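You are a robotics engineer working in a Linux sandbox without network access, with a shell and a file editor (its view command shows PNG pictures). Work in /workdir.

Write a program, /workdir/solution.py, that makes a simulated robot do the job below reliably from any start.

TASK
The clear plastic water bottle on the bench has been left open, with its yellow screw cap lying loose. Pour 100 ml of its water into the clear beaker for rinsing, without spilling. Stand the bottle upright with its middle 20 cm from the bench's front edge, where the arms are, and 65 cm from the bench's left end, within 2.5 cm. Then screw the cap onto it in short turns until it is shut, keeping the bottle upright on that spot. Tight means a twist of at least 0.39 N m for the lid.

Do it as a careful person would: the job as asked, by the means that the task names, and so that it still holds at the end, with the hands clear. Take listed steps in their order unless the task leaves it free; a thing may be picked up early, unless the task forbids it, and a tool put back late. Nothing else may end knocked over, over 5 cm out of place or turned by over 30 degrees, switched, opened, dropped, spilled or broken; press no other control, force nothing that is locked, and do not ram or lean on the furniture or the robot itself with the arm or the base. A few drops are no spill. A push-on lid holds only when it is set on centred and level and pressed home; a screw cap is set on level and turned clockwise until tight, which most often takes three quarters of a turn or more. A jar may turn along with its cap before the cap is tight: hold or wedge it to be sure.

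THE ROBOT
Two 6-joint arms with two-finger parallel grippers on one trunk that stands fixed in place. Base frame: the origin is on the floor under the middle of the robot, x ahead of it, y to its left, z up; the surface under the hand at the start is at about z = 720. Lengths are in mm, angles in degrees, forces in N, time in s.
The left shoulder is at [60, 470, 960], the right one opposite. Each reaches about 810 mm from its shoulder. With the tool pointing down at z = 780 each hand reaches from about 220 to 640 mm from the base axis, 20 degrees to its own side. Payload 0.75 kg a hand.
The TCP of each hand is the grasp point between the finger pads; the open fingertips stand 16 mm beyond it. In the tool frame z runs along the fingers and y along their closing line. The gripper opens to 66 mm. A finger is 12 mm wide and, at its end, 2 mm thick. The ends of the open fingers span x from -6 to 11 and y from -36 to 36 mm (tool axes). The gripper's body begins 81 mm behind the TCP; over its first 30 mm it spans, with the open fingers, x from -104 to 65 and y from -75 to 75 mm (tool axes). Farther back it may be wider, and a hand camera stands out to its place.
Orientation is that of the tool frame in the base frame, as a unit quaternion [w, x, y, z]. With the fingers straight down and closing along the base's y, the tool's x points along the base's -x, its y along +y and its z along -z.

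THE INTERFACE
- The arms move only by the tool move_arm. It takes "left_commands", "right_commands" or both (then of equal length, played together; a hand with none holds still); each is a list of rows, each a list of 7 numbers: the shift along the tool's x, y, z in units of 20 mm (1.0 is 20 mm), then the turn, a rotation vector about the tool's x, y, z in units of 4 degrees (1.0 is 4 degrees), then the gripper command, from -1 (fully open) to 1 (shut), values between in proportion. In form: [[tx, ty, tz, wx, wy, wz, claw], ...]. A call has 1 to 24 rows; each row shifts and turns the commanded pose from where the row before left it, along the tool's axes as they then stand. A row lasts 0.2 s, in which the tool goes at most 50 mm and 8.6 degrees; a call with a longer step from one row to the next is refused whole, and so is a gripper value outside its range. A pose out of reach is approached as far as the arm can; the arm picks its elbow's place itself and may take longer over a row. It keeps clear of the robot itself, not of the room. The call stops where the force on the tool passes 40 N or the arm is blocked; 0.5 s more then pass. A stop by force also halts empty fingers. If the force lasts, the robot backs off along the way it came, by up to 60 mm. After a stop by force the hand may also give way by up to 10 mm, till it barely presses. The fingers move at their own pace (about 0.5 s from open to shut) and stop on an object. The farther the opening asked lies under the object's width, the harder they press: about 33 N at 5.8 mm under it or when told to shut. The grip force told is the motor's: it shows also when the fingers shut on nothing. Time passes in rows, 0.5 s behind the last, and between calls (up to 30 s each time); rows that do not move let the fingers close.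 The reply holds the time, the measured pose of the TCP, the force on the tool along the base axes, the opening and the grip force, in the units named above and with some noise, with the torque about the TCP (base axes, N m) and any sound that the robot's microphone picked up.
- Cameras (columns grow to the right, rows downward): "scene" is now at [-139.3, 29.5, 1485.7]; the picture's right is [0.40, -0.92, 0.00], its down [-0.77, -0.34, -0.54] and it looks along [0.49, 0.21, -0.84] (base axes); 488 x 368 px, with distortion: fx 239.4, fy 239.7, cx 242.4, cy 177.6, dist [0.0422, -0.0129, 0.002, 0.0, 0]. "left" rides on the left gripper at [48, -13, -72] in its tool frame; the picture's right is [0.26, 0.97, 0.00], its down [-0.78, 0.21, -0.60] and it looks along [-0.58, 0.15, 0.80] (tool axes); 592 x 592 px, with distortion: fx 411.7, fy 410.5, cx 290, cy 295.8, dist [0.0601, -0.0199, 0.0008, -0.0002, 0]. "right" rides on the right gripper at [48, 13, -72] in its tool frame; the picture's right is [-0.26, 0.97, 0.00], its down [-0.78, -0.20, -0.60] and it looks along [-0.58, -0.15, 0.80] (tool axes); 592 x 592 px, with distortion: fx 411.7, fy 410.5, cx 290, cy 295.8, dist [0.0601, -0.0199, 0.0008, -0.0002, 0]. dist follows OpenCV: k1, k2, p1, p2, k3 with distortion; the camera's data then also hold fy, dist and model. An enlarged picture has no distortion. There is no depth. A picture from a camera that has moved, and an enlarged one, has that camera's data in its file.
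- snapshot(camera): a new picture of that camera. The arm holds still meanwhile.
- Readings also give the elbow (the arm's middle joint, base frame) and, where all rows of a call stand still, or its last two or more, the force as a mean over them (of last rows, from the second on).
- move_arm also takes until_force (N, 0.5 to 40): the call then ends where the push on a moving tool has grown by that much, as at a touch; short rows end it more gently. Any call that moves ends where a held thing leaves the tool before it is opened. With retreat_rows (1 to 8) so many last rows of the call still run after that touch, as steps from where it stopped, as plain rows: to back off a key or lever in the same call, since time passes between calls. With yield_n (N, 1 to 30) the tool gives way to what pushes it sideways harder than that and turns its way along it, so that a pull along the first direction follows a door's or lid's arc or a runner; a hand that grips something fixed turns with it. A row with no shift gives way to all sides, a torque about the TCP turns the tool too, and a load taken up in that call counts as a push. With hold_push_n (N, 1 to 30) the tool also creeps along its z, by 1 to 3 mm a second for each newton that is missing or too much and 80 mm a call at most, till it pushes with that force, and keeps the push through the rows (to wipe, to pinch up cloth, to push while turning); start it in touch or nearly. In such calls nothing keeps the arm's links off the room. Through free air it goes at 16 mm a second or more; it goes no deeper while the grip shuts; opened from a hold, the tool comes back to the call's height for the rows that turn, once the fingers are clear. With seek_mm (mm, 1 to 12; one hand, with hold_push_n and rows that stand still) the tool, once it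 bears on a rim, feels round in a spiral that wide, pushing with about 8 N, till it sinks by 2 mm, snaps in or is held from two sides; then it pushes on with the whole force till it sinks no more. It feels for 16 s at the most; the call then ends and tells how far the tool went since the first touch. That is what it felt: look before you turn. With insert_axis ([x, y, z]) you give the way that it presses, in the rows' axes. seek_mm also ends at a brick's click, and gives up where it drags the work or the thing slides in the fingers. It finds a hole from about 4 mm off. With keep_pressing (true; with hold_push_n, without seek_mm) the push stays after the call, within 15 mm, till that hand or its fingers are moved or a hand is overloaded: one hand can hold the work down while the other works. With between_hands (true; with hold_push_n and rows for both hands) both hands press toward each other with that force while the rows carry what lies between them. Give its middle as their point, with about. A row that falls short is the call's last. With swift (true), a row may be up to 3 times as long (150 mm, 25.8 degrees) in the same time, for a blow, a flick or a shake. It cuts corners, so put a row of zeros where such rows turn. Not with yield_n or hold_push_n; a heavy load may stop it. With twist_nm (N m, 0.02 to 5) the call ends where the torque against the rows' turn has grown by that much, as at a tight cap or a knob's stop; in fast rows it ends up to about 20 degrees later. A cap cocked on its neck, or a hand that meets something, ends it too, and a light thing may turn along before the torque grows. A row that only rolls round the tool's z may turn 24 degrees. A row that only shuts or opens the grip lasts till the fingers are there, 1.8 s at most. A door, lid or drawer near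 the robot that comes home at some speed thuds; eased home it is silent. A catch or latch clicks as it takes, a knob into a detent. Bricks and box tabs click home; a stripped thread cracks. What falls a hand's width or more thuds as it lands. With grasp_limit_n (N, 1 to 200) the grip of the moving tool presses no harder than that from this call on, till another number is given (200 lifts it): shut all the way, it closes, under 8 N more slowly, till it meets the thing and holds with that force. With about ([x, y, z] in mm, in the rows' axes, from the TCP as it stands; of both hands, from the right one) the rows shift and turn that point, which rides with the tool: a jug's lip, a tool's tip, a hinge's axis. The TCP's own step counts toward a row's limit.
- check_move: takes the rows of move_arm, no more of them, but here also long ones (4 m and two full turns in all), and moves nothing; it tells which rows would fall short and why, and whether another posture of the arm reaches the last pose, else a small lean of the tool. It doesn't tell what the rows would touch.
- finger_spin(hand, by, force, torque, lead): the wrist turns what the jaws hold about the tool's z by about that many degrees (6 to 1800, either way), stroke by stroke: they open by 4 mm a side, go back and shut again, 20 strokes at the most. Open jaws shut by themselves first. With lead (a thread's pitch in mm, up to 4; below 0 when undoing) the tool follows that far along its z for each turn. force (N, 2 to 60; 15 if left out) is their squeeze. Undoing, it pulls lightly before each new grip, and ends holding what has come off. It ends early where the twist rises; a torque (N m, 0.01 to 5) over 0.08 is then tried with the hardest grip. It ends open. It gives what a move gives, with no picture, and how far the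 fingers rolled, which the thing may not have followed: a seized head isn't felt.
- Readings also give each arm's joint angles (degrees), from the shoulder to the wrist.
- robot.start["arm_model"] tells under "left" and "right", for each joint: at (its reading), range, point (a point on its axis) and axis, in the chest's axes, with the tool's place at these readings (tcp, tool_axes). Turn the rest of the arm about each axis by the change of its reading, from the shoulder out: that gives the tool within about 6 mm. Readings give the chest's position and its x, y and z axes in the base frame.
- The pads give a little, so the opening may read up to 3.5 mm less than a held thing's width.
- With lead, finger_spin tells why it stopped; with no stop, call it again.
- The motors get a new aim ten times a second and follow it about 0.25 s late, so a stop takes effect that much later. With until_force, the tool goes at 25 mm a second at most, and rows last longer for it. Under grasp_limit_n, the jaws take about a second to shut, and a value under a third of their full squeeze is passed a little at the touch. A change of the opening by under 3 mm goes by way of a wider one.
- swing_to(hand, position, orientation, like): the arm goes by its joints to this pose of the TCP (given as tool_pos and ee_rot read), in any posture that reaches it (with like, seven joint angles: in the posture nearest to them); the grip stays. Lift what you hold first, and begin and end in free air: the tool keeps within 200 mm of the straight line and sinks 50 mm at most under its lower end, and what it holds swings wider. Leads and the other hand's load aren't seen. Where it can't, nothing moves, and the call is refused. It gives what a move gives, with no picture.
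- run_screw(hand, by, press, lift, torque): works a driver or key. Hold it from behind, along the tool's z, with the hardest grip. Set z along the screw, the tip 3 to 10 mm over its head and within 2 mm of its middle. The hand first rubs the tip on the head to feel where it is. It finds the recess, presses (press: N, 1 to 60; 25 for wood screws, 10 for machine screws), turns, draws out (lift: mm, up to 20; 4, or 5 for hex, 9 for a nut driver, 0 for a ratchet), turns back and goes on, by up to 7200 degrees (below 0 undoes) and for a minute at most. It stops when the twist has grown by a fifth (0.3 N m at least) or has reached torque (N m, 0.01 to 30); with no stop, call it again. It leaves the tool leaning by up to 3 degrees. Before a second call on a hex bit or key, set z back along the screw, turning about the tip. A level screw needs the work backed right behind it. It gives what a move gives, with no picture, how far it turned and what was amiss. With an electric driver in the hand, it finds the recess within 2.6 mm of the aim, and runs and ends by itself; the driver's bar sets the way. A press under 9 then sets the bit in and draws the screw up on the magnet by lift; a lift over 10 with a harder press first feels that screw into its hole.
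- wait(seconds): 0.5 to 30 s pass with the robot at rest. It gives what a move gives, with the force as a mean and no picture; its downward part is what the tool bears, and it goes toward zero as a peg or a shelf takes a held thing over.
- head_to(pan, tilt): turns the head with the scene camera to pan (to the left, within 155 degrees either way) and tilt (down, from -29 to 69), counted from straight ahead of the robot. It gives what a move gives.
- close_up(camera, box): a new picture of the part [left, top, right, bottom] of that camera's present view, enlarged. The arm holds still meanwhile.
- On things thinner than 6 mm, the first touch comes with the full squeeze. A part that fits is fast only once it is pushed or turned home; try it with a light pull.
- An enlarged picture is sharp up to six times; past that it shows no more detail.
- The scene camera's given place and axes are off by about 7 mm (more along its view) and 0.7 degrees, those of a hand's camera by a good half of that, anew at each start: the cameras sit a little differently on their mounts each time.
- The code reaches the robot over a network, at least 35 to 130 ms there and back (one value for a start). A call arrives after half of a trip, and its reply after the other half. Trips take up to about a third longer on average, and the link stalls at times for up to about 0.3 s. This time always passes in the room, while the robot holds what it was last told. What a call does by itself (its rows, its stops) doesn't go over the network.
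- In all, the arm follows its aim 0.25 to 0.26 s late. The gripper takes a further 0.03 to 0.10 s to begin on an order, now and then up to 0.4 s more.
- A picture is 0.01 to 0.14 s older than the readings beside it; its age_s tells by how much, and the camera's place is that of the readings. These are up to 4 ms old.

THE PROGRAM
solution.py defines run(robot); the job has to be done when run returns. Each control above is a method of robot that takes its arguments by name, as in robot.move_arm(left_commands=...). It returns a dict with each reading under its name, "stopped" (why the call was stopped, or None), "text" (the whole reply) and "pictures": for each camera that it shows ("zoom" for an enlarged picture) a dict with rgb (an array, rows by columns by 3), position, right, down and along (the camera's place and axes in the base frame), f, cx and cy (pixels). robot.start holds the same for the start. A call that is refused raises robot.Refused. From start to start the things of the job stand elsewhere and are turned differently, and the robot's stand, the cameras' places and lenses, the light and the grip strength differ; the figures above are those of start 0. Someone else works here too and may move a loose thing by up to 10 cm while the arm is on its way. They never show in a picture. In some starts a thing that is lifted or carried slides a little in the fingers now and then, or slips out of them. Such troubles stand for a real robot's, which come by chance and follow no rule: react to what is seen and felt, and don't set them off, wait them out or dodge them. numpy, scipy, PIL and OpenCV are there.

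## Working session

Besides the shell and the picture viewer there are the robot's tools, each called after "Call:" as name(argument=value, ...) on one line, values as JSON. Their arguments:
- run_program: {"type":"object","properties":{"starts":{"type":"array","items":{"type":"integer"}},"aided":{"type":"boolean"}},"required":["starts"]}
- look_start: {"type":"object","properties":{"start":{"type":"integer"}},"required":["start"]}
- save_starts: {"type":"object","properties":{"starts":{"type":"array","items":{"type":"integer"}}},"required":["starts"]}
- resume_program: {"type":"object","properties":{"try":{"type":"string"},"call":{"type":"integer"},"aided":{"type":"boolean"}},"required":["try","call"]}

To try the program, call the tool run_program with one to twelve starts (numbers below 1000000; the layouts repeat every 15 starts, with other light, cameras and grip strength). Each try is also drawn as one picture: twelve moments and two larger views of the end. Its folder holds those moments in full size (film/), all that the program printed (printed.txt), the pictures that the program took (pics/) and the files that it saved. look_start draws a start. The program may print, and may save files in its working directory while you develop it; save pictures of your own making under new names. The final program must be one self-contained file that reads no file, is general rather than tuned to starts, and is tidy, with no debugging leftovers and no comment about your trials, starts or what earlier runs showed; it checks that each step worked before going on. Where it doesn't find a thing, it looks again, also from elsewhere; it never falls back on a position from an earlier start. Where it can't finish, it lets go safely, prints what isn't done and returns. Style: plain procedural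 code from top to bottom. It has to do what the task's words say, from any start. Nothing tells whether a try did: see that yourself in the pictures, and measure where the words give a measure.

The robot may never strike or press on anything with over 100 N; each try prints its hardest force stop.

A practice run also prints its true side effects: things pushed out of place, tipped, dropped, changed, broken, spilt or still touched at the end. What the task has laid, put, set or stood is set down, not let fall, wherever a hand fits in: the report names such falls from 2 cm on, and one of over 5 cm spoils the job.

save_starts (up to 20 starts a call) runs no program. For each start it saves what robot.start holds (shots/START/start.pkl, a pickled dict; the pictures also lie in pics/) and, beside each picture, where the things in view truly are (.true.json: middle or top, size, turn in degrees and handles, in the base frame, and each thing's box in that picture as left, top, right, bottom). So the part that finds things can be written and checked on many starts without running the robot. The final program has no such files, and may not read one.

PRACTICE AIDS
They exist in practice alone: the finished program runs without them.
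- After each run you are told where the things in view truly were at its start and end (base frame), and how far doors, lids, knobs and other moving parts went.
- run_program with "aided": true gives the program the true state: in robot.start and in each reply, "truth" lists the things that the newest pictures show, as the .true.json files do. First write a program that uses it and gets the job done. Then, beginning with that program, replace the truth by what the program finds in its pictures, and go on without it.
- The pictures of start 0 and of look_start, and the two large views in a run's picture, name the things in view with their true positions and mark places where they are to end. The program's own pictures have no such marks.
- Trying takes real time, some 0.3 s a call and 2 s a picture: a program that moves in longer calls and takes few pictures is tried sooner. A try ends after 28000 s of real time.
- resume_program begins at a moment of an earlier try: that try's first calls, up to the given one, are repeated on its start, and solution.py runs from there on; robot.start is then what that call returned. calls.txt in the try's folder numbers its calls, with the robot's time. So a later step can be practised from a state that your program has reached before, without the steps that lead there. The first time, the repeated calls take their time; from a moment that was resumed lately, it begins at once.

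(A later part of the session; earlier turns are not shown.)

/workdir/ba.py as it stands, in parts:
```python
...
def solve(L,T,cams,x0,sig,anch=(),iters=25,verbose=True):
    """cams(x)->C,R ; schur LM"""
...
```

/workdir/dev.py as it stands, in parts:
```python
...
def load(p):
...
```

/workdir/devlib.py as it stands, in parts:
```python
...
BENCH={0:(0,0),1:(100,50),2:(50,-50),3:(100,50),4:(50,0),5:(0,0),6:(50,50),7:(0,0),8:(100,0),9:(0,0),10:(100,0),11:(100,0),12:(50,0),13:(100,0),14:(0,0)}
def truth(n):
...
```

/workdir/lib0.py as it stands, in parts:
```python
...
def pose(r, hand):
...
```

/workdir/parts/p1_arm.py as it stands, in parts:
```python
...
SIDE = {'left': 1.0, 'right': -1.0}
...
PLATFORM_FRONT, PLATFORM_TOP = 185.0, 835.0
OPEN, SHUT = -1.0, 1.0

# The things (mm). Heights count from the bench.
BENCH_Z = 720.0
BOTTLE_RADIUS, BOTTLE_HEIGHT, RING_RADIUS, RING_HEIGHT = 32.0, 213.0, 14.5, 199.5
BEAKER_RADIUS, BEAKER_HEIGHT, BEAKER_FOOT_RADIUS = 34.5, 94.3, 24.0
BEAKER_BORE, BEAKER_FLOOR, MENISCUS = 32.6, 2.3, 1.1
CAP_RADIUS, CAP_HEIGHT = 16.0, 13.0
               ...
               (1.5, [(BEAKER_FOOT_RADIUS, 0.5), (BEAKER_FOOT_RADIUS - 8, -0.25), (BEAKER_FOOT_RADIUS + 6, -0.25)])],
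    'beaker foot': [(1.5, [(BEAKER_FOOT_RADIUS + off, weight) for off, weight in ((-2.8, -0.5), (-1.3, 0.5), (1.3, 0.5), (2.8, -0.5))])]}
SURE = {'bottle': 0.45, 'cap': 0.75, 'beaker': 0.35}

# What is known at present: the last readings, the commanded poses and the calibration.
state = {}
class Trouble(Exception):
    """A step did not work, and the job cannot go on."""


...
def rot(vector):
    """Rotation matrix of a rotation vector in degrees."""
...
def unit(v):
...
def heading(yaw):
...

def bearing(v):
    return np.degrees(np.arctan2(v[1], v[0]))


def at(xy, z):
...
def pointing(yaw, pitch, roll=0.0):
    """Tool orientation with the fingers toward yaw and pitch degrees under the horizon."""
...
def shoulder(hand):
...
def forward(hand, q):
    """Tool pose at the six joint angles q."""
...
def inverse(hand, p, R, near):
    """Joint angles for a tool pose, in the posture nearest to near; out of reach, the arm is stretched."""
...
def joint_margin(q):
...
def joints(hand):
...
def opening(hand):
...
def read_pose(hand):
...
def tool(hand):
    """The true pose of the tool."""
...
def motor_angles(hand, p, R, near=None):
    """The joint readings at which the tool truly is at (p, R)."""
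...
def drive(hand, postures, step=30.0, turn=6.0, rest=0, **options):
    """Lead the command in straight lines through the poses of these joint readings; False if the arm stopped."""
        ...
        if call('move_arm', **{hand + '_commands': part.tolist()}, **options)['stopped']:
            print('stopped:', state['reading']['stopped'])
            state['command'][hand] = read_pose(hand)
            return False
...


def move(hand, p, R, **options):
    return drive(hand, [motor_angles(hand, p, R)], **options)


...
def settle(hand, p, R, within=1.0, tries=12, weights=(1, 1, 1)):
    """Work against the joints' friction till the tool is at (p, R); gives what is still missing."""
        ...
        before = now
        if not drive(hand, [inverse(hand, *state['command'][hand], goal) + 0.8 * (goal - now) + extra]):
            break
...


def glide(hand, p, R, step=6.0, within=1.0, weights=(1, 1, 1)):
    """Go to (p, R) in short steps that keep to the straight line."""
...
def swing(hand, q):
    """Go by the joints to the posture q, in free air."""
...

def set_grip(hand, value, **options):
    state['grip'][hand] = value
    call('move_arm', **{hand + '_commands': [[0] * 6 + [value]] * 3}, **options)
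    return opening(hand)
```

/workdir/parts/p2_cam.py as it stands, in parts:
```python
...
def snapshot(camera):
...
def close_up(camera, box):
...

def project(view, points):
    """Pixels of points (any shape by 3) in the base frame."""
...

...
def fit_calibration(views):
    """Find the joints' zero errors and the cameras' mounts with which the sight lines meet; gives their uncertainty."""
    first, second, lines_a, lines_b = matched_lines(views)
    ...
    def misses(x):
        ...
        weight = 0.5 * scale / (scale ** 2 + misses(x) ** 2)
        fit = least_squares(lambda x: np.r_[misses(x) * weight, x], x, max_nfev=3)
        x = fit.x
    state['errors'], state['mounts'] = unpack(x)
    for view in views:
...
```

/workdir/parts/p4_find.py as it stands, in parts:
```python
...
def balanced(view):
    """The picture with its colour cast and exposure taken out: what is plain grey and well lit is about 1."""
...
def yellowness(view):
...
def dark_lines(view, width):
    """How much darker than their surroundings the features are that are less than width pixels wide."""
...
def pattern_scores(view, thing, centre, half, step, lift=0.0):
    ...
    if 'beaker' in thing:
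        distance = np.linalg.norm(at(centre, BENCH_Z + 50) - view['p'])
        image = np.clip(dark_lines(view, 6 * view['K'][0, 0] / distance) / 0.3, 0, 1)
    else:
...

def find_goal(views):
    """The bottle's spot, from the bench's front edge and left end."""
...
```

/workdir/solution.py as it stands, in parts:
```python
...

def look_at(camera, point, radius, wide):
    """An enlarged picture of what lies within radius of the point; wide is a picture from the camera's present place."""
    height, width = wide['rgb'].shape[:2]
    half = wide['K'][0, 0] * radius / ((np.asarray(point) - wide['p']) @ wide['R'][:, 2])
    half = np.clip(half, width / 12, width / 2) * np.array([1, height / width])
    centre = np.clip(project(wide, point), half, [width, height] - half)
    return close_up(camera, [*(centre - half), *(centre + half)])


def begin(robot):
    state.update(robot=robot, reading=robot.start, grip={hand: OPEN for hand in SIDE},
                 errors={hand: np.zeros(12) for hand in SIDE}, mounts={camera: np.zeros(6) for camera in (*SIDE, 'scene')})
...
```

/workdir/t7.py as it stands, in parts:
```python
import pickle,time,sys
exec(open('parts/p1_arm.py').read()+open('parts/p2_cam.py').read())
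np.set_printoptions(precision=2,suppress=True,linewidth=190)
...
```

View /tmp/a.png

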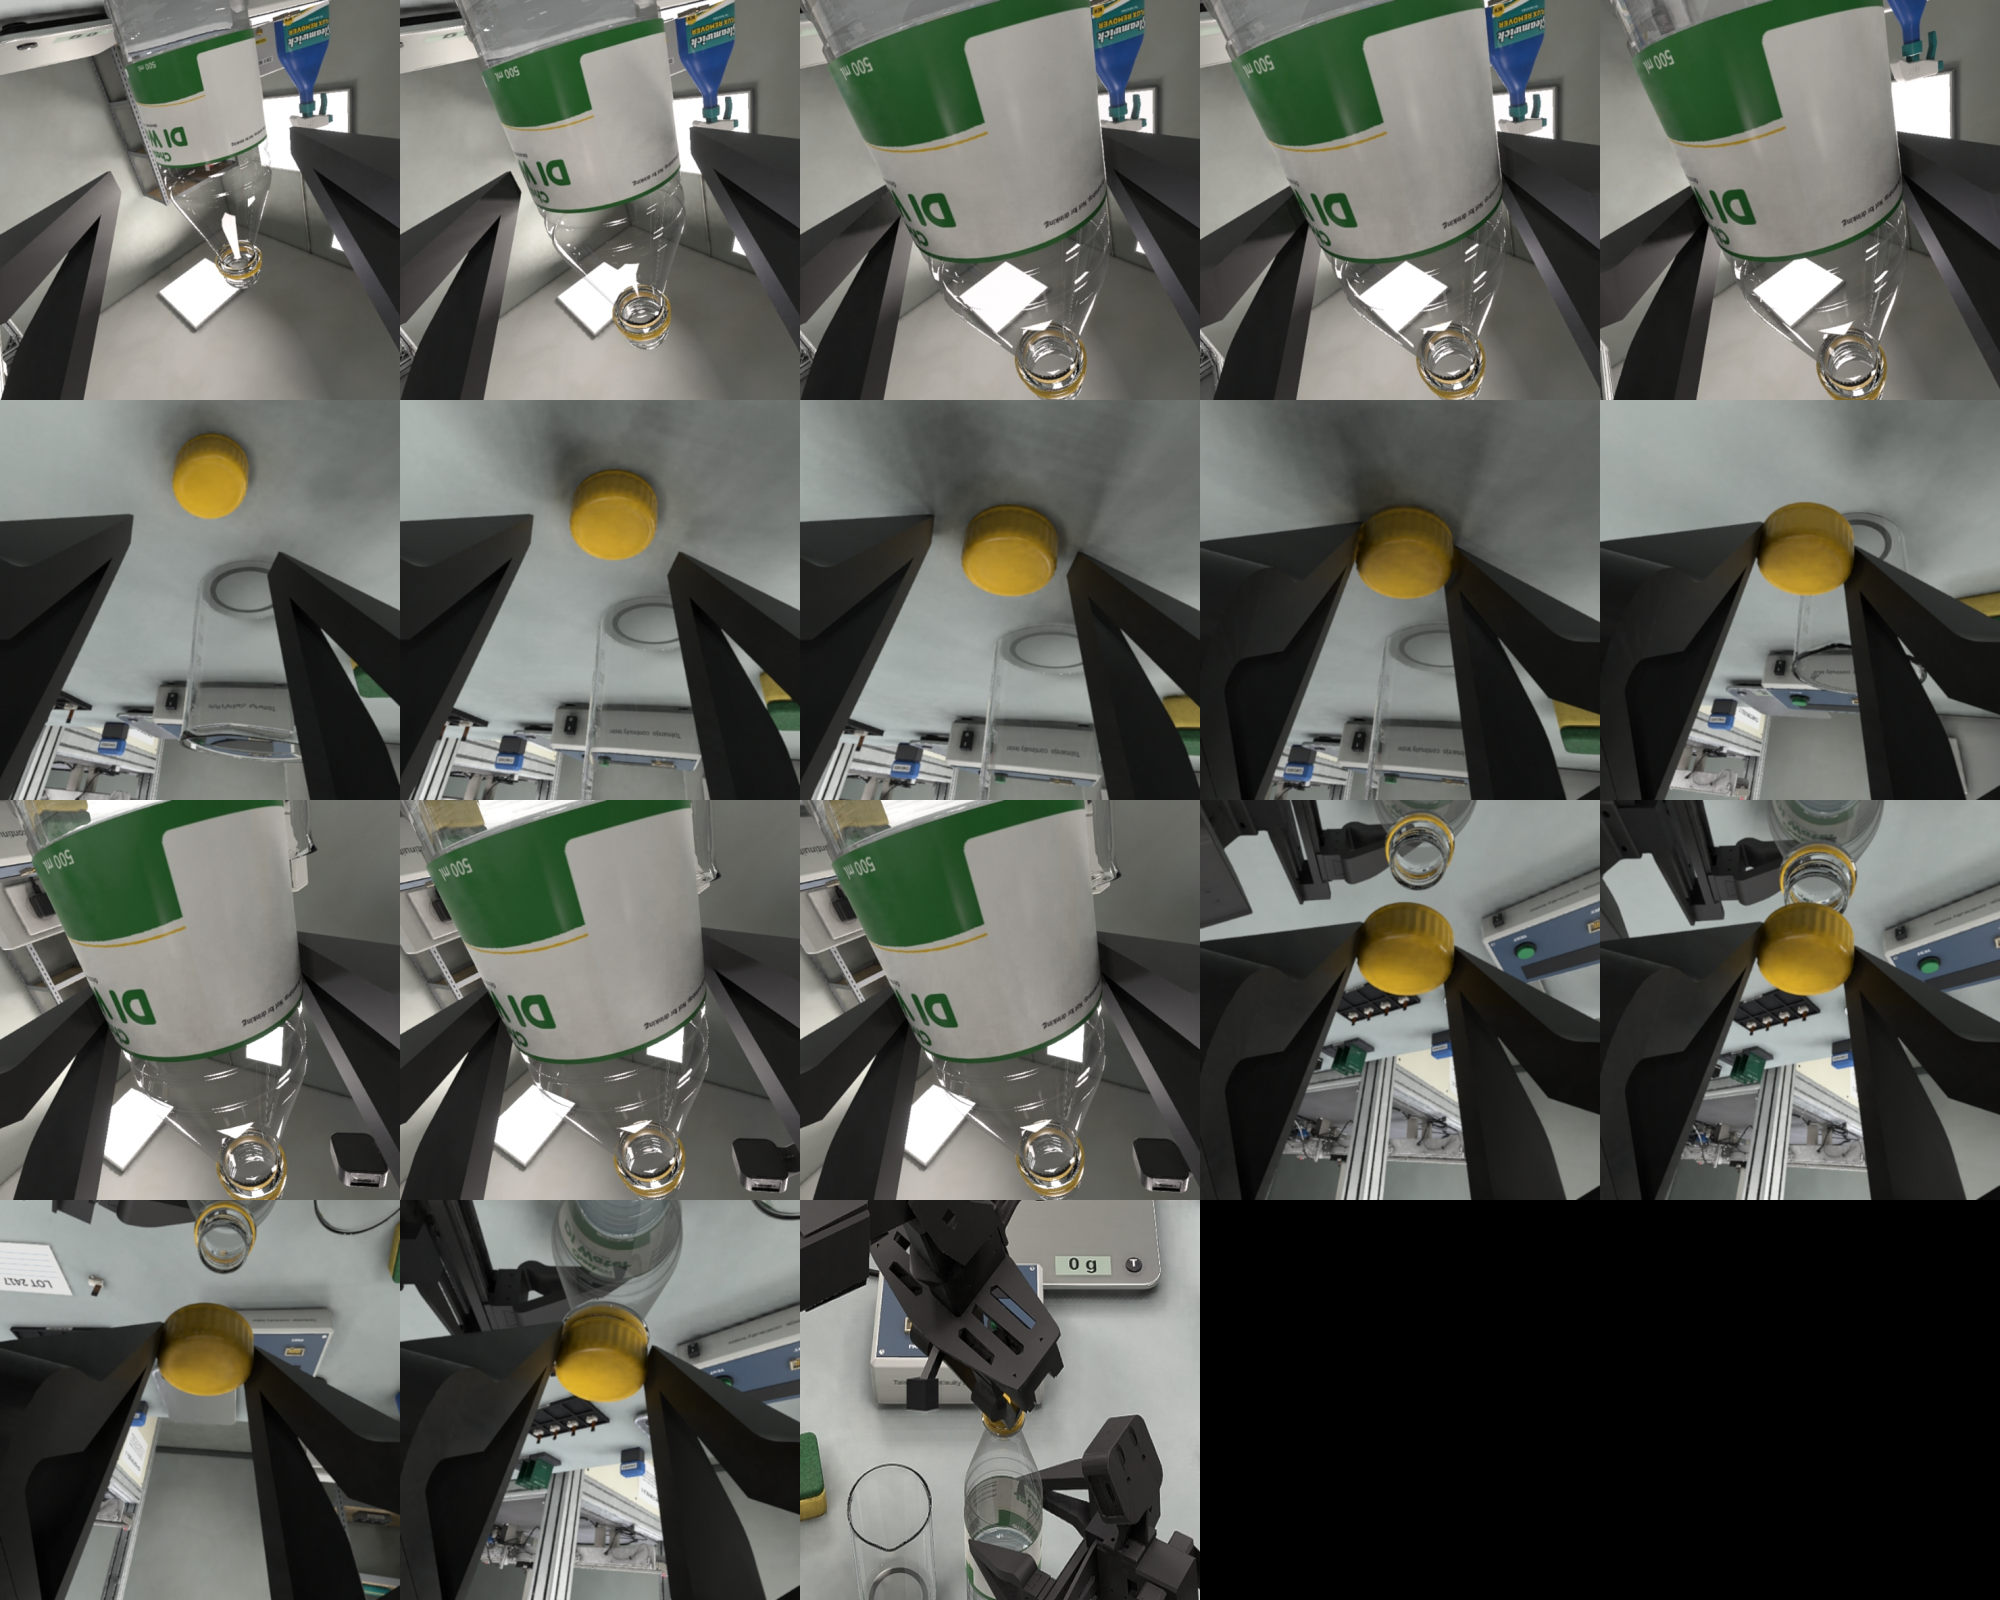

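```bash
cd /workdir && mkdir -p old && cp -r parts old/parts_ctx2 && python3 - <<'E'
import re
p='parts/p1_arm.py'; s=open(p).read()
s=s.replace('''OPEN, SHUT = -1.0, 1.0
''','''LEFT_CAMERA = np.array([48.0, -13.0, -72.0])
OPEN, AJAR, SHUT = -1.0, -0.5, 1.0
''')
s=s.replace('''    'beaker foot': [(1.5, [(BEAKER_FOOT_RADIUS + off, weight) for off, weight in ((-2.8, -0.5), (-1.3, 0.5), (1.3, 0.5), (2.8, -0.5))])]}
SURE = {'bottle': 0.45, 'cap': 0.75, 'beaker': 0.35}
''','''    'beaker rim': [(BEAKER_HEIGHT, [(BEAKER_RADIUS, 1.0), (BEAKER_RADIUS - 3, -0.5), (BEAKER_RADIUS + 3, -0.5)])],
    'beaker foot': [(1.5, [(BEAKER_FOOT_RADIUS + off, weight) for off, weight in ((-2.8, -0.5), (-1.3, 0.5), (1.3, 0.5), (2.8, -0.5))])],
    'shut bottle': [(BOTTLE_HEIGHT, [(5, 0.3), (CAP_RADIUS - 3, 0.7), (CAP_RADIUS + 14, -1.0)])]}
SURE = {'bottle': 0.45, 'cap': 0.75, 'beaker': 0.35, 'shut bottle': 0.6}
WIDTHS = {'left': (27.0, 34.0), 'right': (54.0, 63.5)}

# The job.
WANTED_ML = 100.0
FROM_FRONT, FROM_LEFT_END, SPOT_RADIUS = 200.0, 650.0, 25.0
TIGHT_NM, WRIST_FRICTION_NM = 0.39, 0.12
''')
s=s.replace('''    """A step did not work, and the job cannot go on."""
''','''    """A step did not work."""


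def check(condition, complaint):
    if not condition:
        raise Trouble(complaint)
''')
s=s.replace('''def bearing(v):''','''def distance(a, b):
    return float(np.linalg.norm(np.subtract(a, b)))


def bearing(v):''')
s=s.replace('''            print('stopped:', state['reading']['stopped'])
''','')
s=s.replace('''def move(hand, p, R, **options):
    return drive(hand, [motor_angles(hand, p, R)], **options)
''','''def commanded(hand):
    """The joint readings of the commanded pose."""
    return inverse(hand, *state['command'][hand], joints(hand))


def move(hand, p, R, **options):
    """Go straight to (p, R) through free air."""
    check(drive(hand, [motor_angles(hand, p, R)], **options), f'the {hand} arm was stopped on its way')
''')
s=s.replace('''[inverse(hand, *state['command'][hand], goal) + 0.8 * (goal - now) + extra]''','''[commanded(hand) + 0.8 * (goal - now) + extra]''')
s=re.sub(r"    if tries > 3: print.*\n","",s)
s=s.replace('''    call('move_arm', **{hand + '_commands': [[0] * 6 + [value]] * 3}, **options)
    return opening(hand)
''','''    drive(hand, [], rest=3)
''').replace('def set_grip(hand, value, **options):','def set_grip(hand, value):')
s=s.rstrip()+'''


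def holds(hand):
    """Whether the left hand is shut on the cap, or the right hand on the bottle."""
    return state['grip'][hand] == SHUT and WIDTHS[hand][0] < opening(hand) < WIDTHS[hand][1]


'''
open(p,'w').write(s)

p='parts/p2_cam.py'; s=open(p).read()
s=s.replace("; gives their uncertainty","")
s=re.sub(r"    doubt = .*\n    print\('calib'.*\n    return doubt\n","    check(len(first) > 500 and np.median(np.abs(misses(x))) < 1, 'the cameras could not be calibrated')\n",s)
s=s.replace('''        fit = least_squares(lambda x: np.r_[misses(x) * weight, x], x, max_nfev=3)
        x = fit.x
''','''        x = least_squares(lambda x: np.r_[misses(x) * weight, x], x, max_nfev=3).x
''')
s=s.replace('''def project(view, points):''','''def look_at(camera, point, radius, wide):
    """An enlarged picture of what lies within radius of the point; wide is a picture from the camera's present place."""
    height, width = wide['rgb'].shape[:2]
    half = wide['K'][0, 0] * radius / ((np.asarray(point) - wide['p']) @ wide['R'][:, 2])
    half = np.clip(half, width / 12, width / 2) * np.array([1, height / width])
    centre = np.clip(project(wide, point), half, [width, height] - half)
    box = [int(round(v)) for v in (*(centre - half), *(centre + half))]
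    return view_of(camera, state['robot'].close_up(camera=camera, box=box)['pictures']['zoom'])


def project(view, points):''')
s=re.sub(r"def close_up\(camera, box\):\n.*\n\n\n","",s)
s=re.sub(r"def on_level\(view, pixels, z\):\n.*\n.*\n.*\n\n\n","",s)
open(p,'w').write(s)

p='parts/p4_find.py'; s=open(p).read()
s=s.replace("distance = np.linalg.norm(at(centre, BENCH_Z + 50) - view['p'])\n        image = np.clip(dark_lines(view, 6 * view['K'][0, 0] / distance) / 0.3, 0, 1)",
"image = np.clip(dark_lines(view, 6 * view['K'][0, 0] / distance(at(centre, BENCH_Z + 50), view['p'])) / 0.3, 0, 1)")
s=s[:s.index('def find_goal')]
s+='''def water_level(view, beaker):
    """The height of calm water in the beaker, from the edge of its bluish surface, and how clear that edge is."""
    red, _, blue = cv2.split(cv2.GaussianBlur(view['rgb'].astype(np.float32), (0, 0), 1.0))
    tint = np.log((blue + 5) / (red + 5))
    heights = np.arange(BEAKER_FLOOR, 70, 0.1)
    centres, outward = at(beaker, BENCH_Z) + heights[:, None, None] * Z, np.array([heading(a) for a in range(0, 360, 2)])
    inside, outside = (sample(view, tint, centres + radius * outward) for radius in (BEAKER_BORE - 0.6, BEAKER_BORE + 1.0))
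    edge = cv2.GaussianBlur(np.clip((inside - outside) / 0.06, -1, 1).mean(axis=1)[:, None], (0, 0), 3)[:, 0]
    return heights[np.argmax(edge)], edge.max()


def outline_gaps(view, centre, up, radius, pixels):
    """How far these pixels lie outside the picture of a cap."""
    side = unit(np.cross(up, X))
    circle = radius * np.array([rot(up * a) @ side for a in range(0, 360, 6)])
    corners = project(view, np.r_[centre + circle + up * CAP_HEIGHT / 2, centre + circle - up * CAP_HEIGHT / 2])
    directions = np.array([heading(a)[:2] for a in range(0, 360, 4)])
    return (pixels @ directions.T - (corners @ directions.T).max(axis=0)).max(axis=1)


def fit_cap(view, cap, freedoms):
    """Fit a cap (centre, up, radius) to the yellow outline; each freedom is a shift, a turn and a change of the radius."""
    def changed(x):
        change = x @ freedoms
        return cap[0] + change[:3], rot(change[3:6]) @ cap[1], cap[2] + change[6]

    mask = cv2.morphologyEx(((yellowness(view) > 0.3) & (balanced(view)[..., 0] > 0.22)).astype(np.uint8), cv2.MORPH_OPEN, np.ones((5, 5)))
    outlines = [line[:, 0].astype(float) for line in cv2.findContours(mask, cv2.RETR_EXTERNAL, cv2.CHAIN_APPROX_NONE)[0]
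                if cv2.pointPolygonTest(line, project(view, cap[0]).tolist(), False) > 0]
    check(outlines, 'the cap is not to be seen')
    x = np.zeros(len(freedoms))
    for scale in (8, 1):
        x = least_squares(lambda x: outline_gaps(view, *changed(x), outlines[0]), x, loss='cauchy', f_scale=scale, diff_step=1e-3).x
    check(np.mean(np.abs(outline_gaps(view, *changed(x), outlines[0])) < 2.5) > 0.5, 'the cap does not show clearly')
    return changed(x)


'''
open(p,'w').write(s)
E
git init -q 2>/dev/null; sed -n 1,60p parts/p2_cam.py | head -5
cat > parts/p3_survey.py <<'E'
E
rm parts/p3_survey.py; mv parts/p4_find.py parts/p3_find.py; mv parts/p5_plan.py parts/p4_plan.py
cat > parts/p5_survey.py <<'E'
# ---------------------------------------------------------------- looking round

PARKED = np.array([-6.0, -24, 112, 0, 82, 0])
SURVEY = np.array([[26, -4, 100, 0, 77, -14], [31, 22, 62, -7, 89, -51], [45, 14, 88, -35, 75, -31], [66, 39, 46, -33, 105, -1],
                   [63, 38, 45, -11, 89, 39], [46, 31, 61, 9, 67, 49], [46, 33, 49, -8, 97, 13], [28, 29, 66, 36, 72, 15],
                   [34, 2, 104, 20, 52, 27]], float)
LOOK_BACK = np.array([39.0, 14, 81, 0, 85, -114])
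WORK_AREA = np.array([450.0, 0.0, 760.0])


def travel(hand, q, rest=0):
    """Go to the posture q with all joints turning evenly."""
    start = commanded(hand)
    parts = int(np.abs(q - start).max() / 15) + 1
    check(drive(hand, np.linspace(start, q, parts + 1)[1:], step=45, turn=8, rest=rest), f'the {hand} arm was stopped on its way')


def bench_lift(overview, views):
    """How much higher than BENCH_Z the bench lies, going by the heights at which the views agree on bottle and beaker."""
    lifts, scores = np.arange(-6.0, 7.0), 0
    for thing in ('bottle', 'beaker'):
        place = locate([overview], thing, WORK_AREA, 330, 1.5)[0]
        showing = [view for view in views if np.abs(project(view, at(place, 800)) - view['K'][:2, 2]).max() < 250]
        scores = scores + np.array([locate([overview, *showing], thing, place, 9, 0.7, lift)[1] for lift in lifts])
    return np.average(lifts, weights=np.maximum(scores - 0.96 * scores.max(), 0))


def survey():
    """Calibrate arms and cameras on pictures from all round, and find the bottle's spot from the bench's edges."""
    call('head_to', pan=0, tilt=48)
    for hand in SIDE:
        travel(hand, PARKED)
    wide = state['wide'] = snapshot('scene')
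    overview, left_end = look_at('scene', WORK_AREA, 380, wide), look_at('scene', [400, 660, 720], 250, wide)
    far = [look_at('scene', [620, y, 760], 230, wide) for y in (200, -220)]
    round_about, back = [], []
    for hand in SIDE:
        for q in SURVEY:
            travel(hand, q, rest=2)
            round_about.append(snapshot(hand))
        travel(hand, LOOK_BACK, rest=2)
        back.append(snapshot(hand))
        travel(hand, PARKED)
    fit_calibration([wide, overview, left_end, *far, *round_about, *back])
    front, end = bench_edge(back, (330, 0), 180, 230, 300), bench_edge([left_end], (400, 480), 90, 350, 240)
    check(front and end, 'the edges of the bench were not found')
    state['spot'] = np.linalg.solve([front[0], end[0]], [front[1] - FROM_FRONT, end[1] - FROM_LEFT_END])
    lift = bench_lift(overview, round_about)
    note('survey', state['spot'], lift)
    for hand in SIDE:
        state['errors'][hand][-1] -= lift


def find(thing):
    """Where a thing is now: seen from the head, else from several places of the left hand."""
    place, score = locate([look_at('scene', WORK_AREA, 380, state['wide'])], thing, WORK_AREA, 330, 1.5)
    note('find', thing, place, score)
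    if score < SURE[thing]:
        for q in SURVEY[[0, 1, 6, 7, 8]]:
            travel('left', q, rest=2)
            place, score = locate([snapshot('left')], thing, WORK_AREA, 330, 1.5)
            note('find again', thing, place, score)
            if score >= SURE[thing]:
                break
        travel('left', PARKED)
    check(score >= SURE[thing], f'the {thing} was not found')
    return place


def confirm(view, thing, place, leeway):
    """The exact place of a thing that should be within leeway of this one."""
    found, score = locate([view], thing, place, leeway + 6, 0.3)
    note('confirm', thing, found - place, score)
    check(score > 0.7 * SURE[thing] and distance(found, place) < leeway, f'the {thing} is no longer where it was')
    return found


E
cat > parts/p4_plan.py <<'E'
# ---------------------------------------------------------------- choosing poses

HAND_POINTS = np.array([(x, y, z) for x in np.linspace(-104, 65, 7) for y in np.linspace(-75, 75, 7) for z in (-81, -111)]
                       + [(x, y, -50) for x in (30, 65) for y in (-30, 0, 30)]
                       + [(x, y, z) for x in (-45, 0, 45) for y in (-45, 0, 45) for z in (-160, -200, -235)]
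                       + [(2, s * (38 - z / 4), z) for s in (-1, 1) for z in (16, -10, -35, -60)], float)
# The right hand takes the bottle from the side, and the left hand the cap from above.
POSTURE = {'right': np.array([45.0, 30, 100, 0, -50, 0]), 'left': np.array([50.0, 30, 70, 0, 60, 0])}
GRIP_HEIGHT, STAND_OFF = 110.0, 75.0
HIGH_Z, CARRY_Z, POUR_Z = 1030.0, 945.0, 862.0
ASIDE, ASIDE_YAW = (430.0, -260.0), 40.0
CAP_PITCH, CAP_IN_HAND = 70.0, np.array([1.5, 0.0, 12.0])


def clearance(p, R):
    """The least gap between a hand at (p, R) and the robot's platform or the beaker."""
    points = p + HAND_POINTS @ R.T
    platform = points[:, [0, 2]] - [PLATFORM_FRONT, PLATFORM_TOP]
    beaker = np.c_[np.linalg.norm(points[:, :2] - state['beaker'], axis=1) - BEAKER_RADIUS - 5, points[:, 2] - BENCH_Z - BEAKER_HEIGHT]
    return np.linalg.norm(np.maximum(np.r_[platform, beaker], 0), axis=1).min()


def fitness(hand, poses):
    """At least 0 where all poses are in reach and clear; 1 where there is ample room."""
    worst = 1.0
    for p, R in poses:
        q = motor_angles(hand, p, R, POSTURE[hand])
        worst = min(worst, joint_margin(q) / 15, (abs(q[4]) - 15) / 15, (clearance(p, R) - 8) / 30)
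    return worst


def best_yaw(hand, poses_at, liked, reach):
    """The fitness and the yaw, within reach of the liked one, at which the poses suit the arm best."""
    options = [(fitness(hand, poses_at(liked + turn)), turn) for turn in range(-reach, reach + 1, 5)]
    fit, turn = max(options, key=lambda option: option[0] - abs(option[1]) / 300)
    return fit, liked + turn


def side_grip_poses(place, yaw, pitch):
    """Poses on the way to a bottle at this place: high before it, before it, round it, and lifting it."""
    R, grip = pointing(yaw, pitch), at(place, BENCH_Z + GRIP_HEIGHT)
    before = grip - STAND_OFF * heading(yaw)
    return [(at(before, HIGH_Z), R), (before, R), (grip, R), (at(grip, CARRY_Z), R)]


def best_side_grip(place, pitch):
    return best_yaw('right', lambda yaw: side_grip_poses(place, yaw, pitch), 55, 65)


def held_pose(hand, point, R):
    """The pose, as near to R as may be, in which the thing in the hand is upright and its mark is at the point."""
    mark, up = state['held'][hand][:2]
    R = rot(np.degrees(np.cross(R @ up, Z))) @ R
    return point - R @ mark, R


def bottle_pose(place, lift, yaw):
    """The right hand's pose with the bottle upright, lift above this place."""
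    return held_pose('right', at(place, BENCH_Z + RING_HEIGHT + lift), pointing(yaw, state['pitch']))


def cap_pose(centre, yaw):
    """The left hand's pose with the cap level and its middle at centre."""
    return held_pose('left', centre, pointing(yaw, CAP_PITCH))


def pour_pose(yaw, roll):
    """The right hand's pose with the bottle rolled to its left; once it lies level, its lip is over the beaker."""
    ring, up = state['held']['right']
    lip = pointing(yaw, state['pitch'], -92) @ (ring + (BOTTLE_HEIGHT - RING_HEIGHT + 8) * up)
    return at(state['beaker'] - lip[:2], np.interp(roll, [0, 65], [CARRY_Z, POUR_Z])), pointing(yaw, state['pitch'], -roll)


def watch_pose(point, azimuth, away, elevation):
    """The left hand's pose with its camera so far away from the point, toward azimuth, and looking at it."""
    R = pointing(azimuth + 180, elevation + 30)
    return point + away * pointing(azimuth, -elevation)[:, 2] - R @ LEFT_CAMERA, R


E
cat > parts/p6_job.py <<'E'
# ---------------------------------------------------------------- the bottle

def watch(point, azimuth, away, elevation):
    """Bring the left camera to look at a point from about this azimuth."""
    fit, azimuth = best_yaw('left', lambda a: [watch_pose(point, a, away, elevation)], azimuth, 50)
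    note('watch', fit, azimuth)
    p, R = watch_pose(point, azimuth, away, elevation)
    travel('left', motor_angles('left', at(p, max(p[2], 980)), R, POSTURE['left']))
    move('left', p, R, rest=3)


def grip_bottle(place):
    """Shut the right hand on the bottle that stands at this place, and note how it sits in the hand."""
    set_grip('right', SHUT)
    check(holds('right'), 'the bottle was missed')
    state['stand'] = confirm(snapshot('right'), 'bottle', place, 12)
    p, R = tool('right')
    state['held']['right'] = R.T @ (at(state['stand'], BENCH_Z + RING_HEIGHT) - p), R.T @ Z
    note('bottle in hand', *state['held']['right'], opening('right'), state['reading']['right_gripper_force'])


def follow_bottle():
    """See how the bottle sits in the right hand now; gives how far its neck has slid."""
    check(holds('right'), 'the bottle slipped out of the hand')
    view, (p, R), (ring, up) = snapshot('right'), tool('right'), state['held']['right']
    p0, R0 = bottle_pose((0, 0), 0, 0)
    view.update(p=p0 + R0 @ R.T @ (view['p'] - p), R=R0 @ R.T @ view['R'])
    options = [(*locate([view], 'bottle', (0, 0), 25, 0.5, lift), lift) for lift in np.arange(-24, 13, 1.5)]
    note('follow', [(o[0].tolist(), round(o[1], 2), o[2]) for o in options if o[2] == 0 or o[1] == max(o[1] for o in options)])
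    return 0


def take_bottle():
    place = find('bottle')
    state['pitch'] = max((0, 10, 20), key=lambda pitch: min(best_side_grip(spot, pitch)[0] for spot in (place, state['spot'])) - abs(pitch - 10) / 30)
    fit, yaw = best_side_grip(place, state['pitch'])
    note('side grip', fit, yaw, state['pitch'])
    check(fit > -0.2, 'the bottle is out of reach')
    high, before, grip, lifted = side_grip_poses(place, yaw, state['pitch'])
    R = grip[1]
    swing('right', motor_angles('right', at(ASIDE, HIGH_Z), pointing(ASIDE_YAW, state['pitch']), POSTURE['right']))
    watch(at(place, BENCH_Z + RING_HEIGHT), yaw + 70, 300, 45)
    move('right', *high)
    for z in (965, 915, 870):
        move('right', at(before[0], z), R, rest=2)
        tell('down')
        place = confirm(snapshot('left'), 'bottle', place, 12)
    travel('left', PARKED)
    for back, within in ((STAND_OFF, 3), (30, 0.8)):
        p = at(place, BENCH_Z + GRIP_HEIGHT) - back * heading(yaw)
        move('right', p, R, step=15)
        settle('right', p, R, within, weights=(1, 1, 0.3))
        tell('before')
        place = confirm(snapshot('right'), 'bottle', place, 12)
    glide('right', at(place, BENCH_Z + GRIP_HEIGHT), R, weights=(1, 1, 0.4))
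    grip_bottle(place)
    tell('gripped')
    lift_bottle()
    tell('lifted')


def lift_bottle():
    """Bring the held bottle upright and to the height at which it clears the beaker."""
    p, R = tool('right')
    if (R @ state['held']['right'][1])[2] < 0.9:
        move('right', at(p, POUR_Z), pointing(bearing(R[:, 2]), state['pitch'], -60), step=10, turn=3)
    move('right', at(p, CARRY_Z), pointing(bearing(R[:, 2]), state['pitch']), step=10, turn=4)
    follow_bottle()


def stand_bottle(place):
    """Set the bottle down, let it find its own stand and hold it again."""
    fit, yaw = best_side_grip(place, state['pitch'])
    note('stand', fit, yaw)
    check(fit > -0.2 and distance(place, state['beaker']) > BOTTLE_RADIUS + BEAKER_RADIUS + 3, 'the beaker is in the way of the bottle')
    p, R = bottle_pose(place, 0, yaw)
    move('right', at(p, CARRY_Z), R, step=20, turn=4)
    follow_bottle()
    move('right', *bottle_pose(place, 25, yaw), step=15)
    settle('right', *bottle_pose(place, 15, yaw), within=2)
    follow_bottle()
    for lift in (10, 6, 3, 0, -2, -4):
        settle('right', *bottle_pose(place, lift, yaw), 1, 2)
    tell('down')
    set_grip('right', OPEN)
    settle('right', *side_grip_poses(place, yaw, state['pitch'])[2], 1.5, 4, (1, 1, 0.3))
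    grip_bottle(place)
    tell('stood')


# ---------------------------------------------------------------- pouring

ML_PER_DEGREE, TIP_BACK = 22.0, 7.0


def bottle_tilt():
    return np.degrees(np.arccos(np.clip((tool('right')[1] @ state['held']['right'][1])[2], -1, 1)))


def roll_wrist(by, turn, rest):
    check(drive('right', [commanded('right') - by * np.eye(6)[5]], turn=turn, rest=rest), 'the pouring arm was stopped')


def gauge(view, beaker):
    """The ml in the beaker."""
    height, clearness = water_level(view, beaker)
    note('level', height, clearness)
    return np.pi * BEAKER_BORE ** 2 * max(height - BEAKER_FLOOR - MENISCUS, 0) / 1000 if clearness > 0.3 else 0.0


def pour():
    state['beaker'] = find('beaker')
    if not holds('right'):
        take_bottle()
    keep('taken')
    fit, yaw = best_yaw('right', lambda yaw: [pour_pose(yaw, roll) for roll in (0, 65, 100)], 25, 60)
    note('pour yaw', fit, yaw)
    check(fit > -0.2, 'the beaker is out of reach')
    move('right', *pour_pose(yaw, 0), step=20, turn=4)
    watch(at(state['beaker'], BENCH_Z + 30), yaw + 100, 240, 40)
    wide = snapshot('left')
    state['beaker'] = confirm(wide, 'beaker', state['beaker'], 15)
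    view = look_at('left', at(state['beaker'], BENCH_Z + 55), 80, wide)
    rim, foot = (locate([view], part, state['beaker'], 4, 0.15) for part in ('beaker rim', 'beaker foot'))
    note('rim, foot', rim, foot, state['beaker'])
    gauge(view, foot[0])
    follow_bottle()
    move('right', *pour_pose(yaw, 65), step=10, turn=3)
    settle('right', *pour_pose(yaw, 65), within=2.5)
    keep('tilted', yaw=yaw, wide=wide, rim=rim, foot=foot)
    ahead = 3.0
    while state['ml'] < WANTED_ML - 2.5:
        roll_wrist(ahead + TIP_BACK, 1.5, 8)
        tilt = bottle_tilt()
        roll_wrist(-TIP_BACK, 2, 6)
        view = look_at('left', at(state['beaker'], BENCH_Z + 55), 80, wide)
        state['ml'] = gauge(view, foot[0])
        note('dip', ahead, tilt, state['ml'], locate([view], 'beaker rim', state['beaker'], 4, 0.15), state['reading']['t'])
        check(tilt < 106, 'no more water comes')
        ahead = np.clip(0.6 * (WANTED_ML - state['ml']) / ML_PER_DEGREE, 0.1, 3)
    tell('poured')
    call('wait', seconds=3)
    note('later', gauge(look_at('left', at(state['beaker'], BENCH_Z + 35), 50, wide), foot[0]))
    lift_bottle()
    move('left', tool('left')[0] + 120 * Z, tool('left')[1])
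    travel('left', PARKED)
    keep('poured')


# ---------------------------------------------------------------- the cap

RIM_Z, SEATED_Z, STROKE = 939.8, 933.2, 36.0


def follow_cap(view, freedoms):
    """Note how the cap sits in the left hand; the freedoms are given in the tool's axes."""
    (p, R), (centre, up, radius) = tool('left'), state['held']['left']
    view = dict(view, p=R.T @ (view['p'] - p), R=R.T @ view['R'])
    return fit_cap(view, (centre, up, radius), np.array(freedoms, float))


def take_cap():
    place = find('cap')
    state['held']['left'] = CAP_IN_HAND, pointing(0, CAP_PITCH).T @ Z, CAP_RADIUS
    lying = BENCH_Z + CAP_HEIGHT / 2
    fit, yaw = best_yaw('left', lambda yaw: [cap_pose(at(place, z), yaw) for z in (lying, 850)], bearing(place - shoulder('left')[:2]), 120)
    note('cap grip', fit, yaw)
    check(fit > -0.2, 'the cap is out of reach')
    state['grip']['left'] = AJAR
    travel('left', motor_angles('left', *cap_pose(at(place, 900), yaw), POSTURE['left']))
    for z in (790, 750):
        move('left', *cap_pose(at(place, z), yaw), step=20)
        settle('left', *cap_pose(at(place, z), yaw), within=2)
        tell('over cap')
        place = confirm(snapshot('left'), 'cap', place, 12)
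    note('glide', glide('left', *cap_pose(at(place, lying + 0.7), yaw), step=4), state['reading']['left_force'])
    set_grip('left', SHUT)
    check(holds('left'), 'the cap was missed')
    p, R = tool('left')
    state['held']['left'] = R.T @ (at(place, lying) - p), R.T @ Z, CAP_RADIUS
    state['held']['left'] = follow_cap(snapshot('left'), [[*R[0], 0, 0, 0, 0], [*R[1], 0, 0, 0, 0], [0] * 6 + [1]])
    note('cap in hand', *state['held']['left'], opening('left'), state['reading']['left_gripper_force'])
    state['cap from'] = place, yaw
    tell('cap gripped')
    move('left', *cap_pose(at(place, 850), yaw), step=10)
    note('cap lifted', *follow_cap(snapshot('left'), np.eye(7)[[0, 2, 4]]))
    move('left', *cap_pose(at(state['spot'] + [-40, 180], 975), outward() + STROKE / 2), step=20)


def outward():
    return bearing(state['spot'] - shoulder('left')[:2])


def cap_centre():
    p, R = tool('left')
    return p + R @ state['held']['left'][0]


def seat_cap():
    yaw = outward() + STROKE / 2
    move('left', *cap_pose(at(state['stand'], 972), yaw), step=20)
    settle('left', *cap_pose(at(state['stand'], 970), yaw), within=2)
    check(holds('left'), 'the cap slipped out of the hand')
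    view = snapshot('left')
    note('cap over neck', *follow_cap(view, np.eye(7)[[0, 2, 4]]))
    neck = confirm(view, 'bottle', state['stand'], 8)
    for z in (965, 960, 955, 950, 947, 945, 943, 941, 939, 937, 935, 933, 931):
        settle('left', *cap_pose(at(neck, z), yaw), 0.4, 1)
        if z < 946: note(z, cap_centre() - at(neck, 0), state['reading']['left_force'])
    tell('lowered')
    if cap_centre()[2] > (RIM_Z + SEATED_Z) / 2:
        call('move_arm', left_commands=[[0] * 6 + [SHUT]] * 3, hold_push_n=8, seek_mm=4, insert_axis=(-tool('left')[1][2]).tolist())
        note('seek', state['reading']['stopped'], cap_centre() - at(neck, 0))
        state['command']['left'] = read_pose('left')
        tell('sought')
    check(cap_centre()[2] < (RIM_Z + SEATED_Z) / 2, 'the cap did not go onto the neck')
    state['neck'] = neck


def swivel(centre, start, end, **options):
    """Lead the left hand round the cap's axis from one yaw to another; the joints keep their lag."""
    path = np.array([motor_angles('left', *cap_pose(centre, yaw)) for yaw in np.linspace(start, end, int(abs(end - start) / 5) + 2)])
    return drive('left', path[1:] + commanded('left') - path[0], turn=7, **options)


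def twist():
    """The torque with which the left hand turns the cap shut."""
    return -tool('left')[1][:, 2] @ state['reading']['left_wrist_torque']


def tighten():
    start, end = outward() + STROKE / 2, outward() - STROKE / 2
    centre = at(state['neck'], cap_centre()[2])
    for stroke in range(30):
        free = swivel(centre, start, end, twist_nm=0.45)
        yaw = bearing(tool('left')[1][:, 1]) - 90
        note('stroke', stroke, free, yaw - end, twist(), cap_centre() - centre, state['reading']['left_force'], state['reading']['right_wrist_torque'][2]); tell('')
        if not free or twist() > 0.3:
            most = 0.0
            for _ in range(8):
                swivel(centre, yaw, yaw - 1.5, rest=2)
                yaw, most = yaw - 1.5, max(most, twist())
                note('wind', twist(), state['reading']['right_wrist_torque'][2])
                if most > TIGHT_NM + 2 * WRIST_FRICTION_NM:
                    break
            if most > TIGHT_NM + WRIST_FRICTION_NM:
                tell('tight')
                swivel(centre, yaw, yaw + 3)
                return
        set_grip('left', AJAR)
        swivel(centre, yaw, start)
        centre[2] -= 0.35
        note('back', settle('left', *cap_pose(centre, start), 1.0, 5, (1, 1, 0.6)))
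        set_grip('left', SHUT)
        check(holds('left'), 'the cap was lost while it was turned')
    raise Trouble('the cap did not get tight')


def put_cap_on():
    if not holds('right'):
        take_bottle()
    move('right', at(ASIDE, CARRY_Z), pointing(ASIDE_YAW, state['pitch']), step=20, turn=4)
    state['beaker'] = find('beaker')
    take_cap()
    keep('cap')
    stand_bottle(state['spot'])
    keep('stood')
    seat_cap()
    keep('seated')


# ---------------------------------------------------------------- the whole job

def withdraw(hand):
    """Open the hand and take it clear of everything."""
    p, R = tool(hand)
    set_grip(hand, OPEN if hand == 'right' else AJAR)
    if hand == 'left':
        move(hand, at(p, max(p[2], 985)), R, step=10)
        state['grip'][hand] = OPEN
        travel(hand, PARKED)
    else:
        back = p - STAND_OFF * heading(bearing(R[:, 2]))
        glide(hand, (p + back) / 2, R, within=1.5, weights=(1, 1, 0.3))
        move(hand, back, R, step=10)
        move(hand, at(back, HIGH_Z), R)
        move(hand, at(ASIDE, HIGH_Z), pointing(ASIDE_YAW, state['pitch']))


def begin(robot):
    state.update(robot=robot, reading=robot.start, grip={hand: OPEN for hand in SIDE}, held={}, ml=0.0,
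                 errors={hand: np.zeros(12) for hand in SIDE}, mounts={camera: np.zeros(6) for camera in (*SIDE, 'scene')})
    state['command'] = {hand: read_pose(hand) for hand in SIDE}


def run(robot):
    begin(robot)
    try:
        survey()
        keep('survey')
        pour()
        put_cap_on()
        tighten()
        keep('tight')
        withdraw('left')
        withdraw('right')
        note('end', find('shut bottle') - state['spot'])
        look_at('scene', at(state['spot'], 920), 30, state['wide'])
        tell('end')
    except Trouble as trouble:
        print('Not done:', trouble)
        tell('failed')


E
cat > hooks.py <<'E'
import pickle, time, os
np.set_printoptions(precision=2, suppress=True, linewidth=200)
def note(*a):
    print('%6.1f' % state['reading']['t'], *[('%.2f' % x if isinstance(x, (float, np.floating)) else x) for x in a])
def keep(name, **more):
    pickle.dump(dict(state={k: v for k, v in state.items() if k != 'robot'}, **more), open(name + '.pkl', 'wb'))
    print('KEPT', name, 'call', state['robot']._n - 1)
def restore(robot, path):
    d = pickle.load(open(path, 'rb')); state.update(d['state']); state['robot'] = robot; return d
def tell(tag, names=('deionised water bottle', 'lab beaker', 'lid')):
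    if 'truth' not in state['robot'].start: return
    t = state['robot'].snapshot(camera='scene').get('truth') or []
    print('  T', tag, state['reading']['t'], *['%s %s tilt %s yaw %s;' % (o['name'][-6:], o['centre'], o.get('tilt'), o.get('yaw')) for o in t if o['name'] in names])
_view_of = view_of
def view_of(camera, picture):
    v = _view_of(camera, picture)
    if state.get('saving', True) and np.any(state['mounts'][camera]):
        os.makedirs('views', exist_ok=True)
        ok, png = cv2.imencode('.png', v['rgb'])
        pickle.dump({**v, 'rgb': png, 'tools': {h: tool(h) for h in SIDE}, 'held': dict(state['held']), 't': state['reading']['t']}, open('views/%03d_%s.pkl' % (state['robot']._n, camera), 'wb'))
    return v
_call = call
def call(control, **arguments):
    r = _call(control, **arguments)
    if r.get('stopped'): note('STOPPED', control, r['stopped'])
    for line in r['text'].splitlines():
        if 'sound' in line or 'heard' in line or 'microphone' in line: note('SOUND', line)
    with open('log.pkl', 'ab') as f:
        pickle.dump(dict(n=state['robot']._n, control=control, args=arguments, reading={k: v for k, v in r.items() if k not in ('pictures', 'text')}, cmd=dict(state['command'])), f)
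    return r
E
echo > exp.py; ./mk.sh; cat >> devlib.py <<'E'
def note(*a): print(*a)
def tell(*a): pass
def keep(*a,**k): pass
E
cat > t24.py <<'E'
from devlib import *
state['errors']={h:np.zeros(12) for h in SIDE}
print(forward('left',PARKED)[0], [forward('left',q)[0].round() for q in SURVEY])
for n in range(15):
    b,k,l=truth(n); spot=np.array([350,10.])+BENCH[n]; state.update(beaker=k[:2],spot=spot,pitch=10)
    R=pointing(0,10); state['held']={'right':(R.T@Z*89.5,R.T@Z),'left':(CAP_IN_HAND, pointing(0, CAP_PITCH).T @ Z, CAP_RADIUS)}
    g=best_side_grip(b[:2],10); s=best_side_grip(spot,10)
    w=best_yaw('left',lambda a:[watch_pose(at(b,919),a,300,45)],g[1]+70,50)
    p=best_yaw('right', lambda yaw: [pour_pose(yaw, roll) for roll in (0, 65, 100)], 25, 60)
    w2=best_yaw('left',lambda a:[watch_pose(at(k,750),a,240,40)],p[1]+100,50)
    c=best_yaw('left', lambda yaw: [cap_pose(at(l, z), yaw) for z in (726, 850)], bearing(l[:2] - shoulder('left')[:2]), 120)
    print(n,b[:2],k[:2],l[:2],spot,*['%s %.2f %4d |'%(t,*x) for t,x in zip(('grip','stand','watch','pour','watch','cap'),(g,s,w,p,w2,c))], fitness('left',[cap_pose(at(spot,z),outward()+a) for z in (930,985) for a in (-30,0,18)]))
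print(watch_pose(at(b,919),w[1],300,45)[0]-at(b,0),watch_pose(at(k,750),w2[1],240,40)[0]-at(k,0))
print(motor_angles('right',at(ASIDE, HIGH_Z), pointing(ASIDE_YAW, 10), POSTURE['right']),motor_angles('right',at(ASIDE, CARRY_Z), pointing(ASIDE_YAW, 10), POSTURE['right']))
for r in (0,65,100): print(motor_angles('right',*pour_pose(25,r),POSTURE['right']), pour_pose(25,r)[1]@state['held']['right'][1])
E
python3 t24.py
```

```text
# ---------------------------------------------------------------- cameras

def view_of(camera, picture):
    """A picture with its lens and the pose that the camera has by the calibration."""
    view = dict(camera=camera, rgb=np.ascontiguousarray(picture['rgb']), dist=np.array(picture.get('dist', np.zeros(5)), float),
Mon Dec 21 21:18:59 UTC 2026
[ 325.43  497.9  1071.99] [array([ 385.,  312., 1034.]), array([ 493.,  238., 1050.]), array([ 450.,  236., 1009.]), array([ 358.,   59., 1016.]), array([ 347.,   -9., 1002.]), array([440.,  35., 992.]), array([ 437.,  120., 1023.]), array([ 488.,  116., 1009.]), array([391., 182., 999.])]
0 [360. -56.] [441.  45.] [290. 100.] [350.  10.] grip 1.00   75 | stand 0.55   75 | watch 1.00  145 | pour 0.87   25 | watch 1.00  125 | cap 0.58  -98 | 1.0
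1 [541. -96.] [474. 165.] [390. 150.] [450.  60.] grip 0.98   50 | stand 0.66   60 | watch -0.05  120 | pour 0.03   25 | watch 1.00  125 | cap 0.58   -9 | 1.0
2 [ 374. -198.] [514.  34.] [340.  50.] [400. -40.] grip 1.00   70 | stand 1.00   65 | watch -0.05  140 | pour 0.87   25 | watch 1.00  125 | cap 1.00  -91 | 1.0
3 [376. -47.] [562.  54.] [390. 150.] [450.  60.] grip 1.00   70 | stand 0.66   60 | watch 1.00  140 | pour 0.42   20 | watch 1.00  120 | cap 1.00  -94 | 1.0
4 [559. -48.] [371. 182.] [340. 100.] [400.  10.] grip 0.70   45 | stand 1.00   65 | watch 0.53  135 | pour 0.47   30 | watch 1.00  115 | cap 0.58   37 | 1.0
5 [299.  16.] [496. -21.] [290. 100.] [350.  10.] grip 1.00   90 | stand 1.00   75 | watch 1.00  160 | pour 0.87   25 | watch 1.00  125 | cap 1.00 -178 | 1.0
6 [469. -29.] [496.  74.] [340. 150.] [400.  60.] grip 1.00   55 | stand 0.52   65 | watch 1.00  125 | pour 0.72   25 | watch 1.00  125 | cap 1.00 -103 | 1.0
7 [400. -70.] [439.  72.] [290. 100.] [350.  10.] grip 1.00   65 | stand 1.00   75 | watch 1.00  135 | pour 0.87   25 | watch 1.00  125 | cap 0.58  -98 | 1.0
8 [612. -98.] [477. 108.] [390. 100.] [450.  10.] grip 0.60   40 | stand 0.94   60 | watch -0.05  110 | pour 0.57   25 | watch 1.00  125 | cap 0.58  -23 | 1.0
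9 [ 495. -102.] [472.  99.] [290. 100.] [350.  10.] grip 1.00   55 | stand 1.00   75 | watch 0.65  130 | pour 0.68   25 | watch 1.00  125 | cap 1.00 -178 | 1.0
10 [418.  -8.] [569.   1.] [390. 100.] [450.  10.] grip 1.00   65 | stand 0.94   60 | watch 1.00  135 | pour 0.76   15 | watch 1.00  115 | cap 1.00  -88 | 1.0
11 [360. -58.] [586. -31.] [390. 100.] [450.  10.] grip 1.00   75 | stand 0.94   60 | watch 1.00  145 | pour 0.84   10 | watch 1.00  130 | cap 1.00  -88 | 1.0
12 [ 421. -207.] [534. -35.] [340. 100.] [400.  10.] grip 1.00   60 | stand 1.00   65 | watch -0.05  130 | pour 0.87   25 | watch 1.00  125 | cap 0.99  -97 | 1.0
13 [516. -88.] [504. 109.] [390. 100.] [450.  10.] grip 1.00   55 | stand 0.94   60 | watch 0.31  135 | pour 0.38   25 | watch 1.00  125 | cap 0.91  -13 | 1.0
14 [ 374. -192.] [429. 109.] [290. 100.] [350.  10.] grip 1.00   70 | stand 1.00   75 | watch -0.05  140 | pour 0.83   25 | watch 1.00  120 | cap 0.49  -98 | 1.0
[-104.35  104.53 1074.01] [-45.8  105.33 853.03]
[ 20.85  -9.   141.05 -33.17 -36.18  24.37] [ 20.85   8.15 145.5  -23.12 -55.35  10.19]
[ 57.85  39.07  86.77  57.24 -39.43 -43.81] [0. 0. 1.]
[ 57.85  49.54  85.6   49.02 -45.04 -97.73] [-0.47  0.77  0.44]
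[  57.85   49.54   85.6    49.02  -45.04 -132.73] [-0.59  0.79 -0.14]
```

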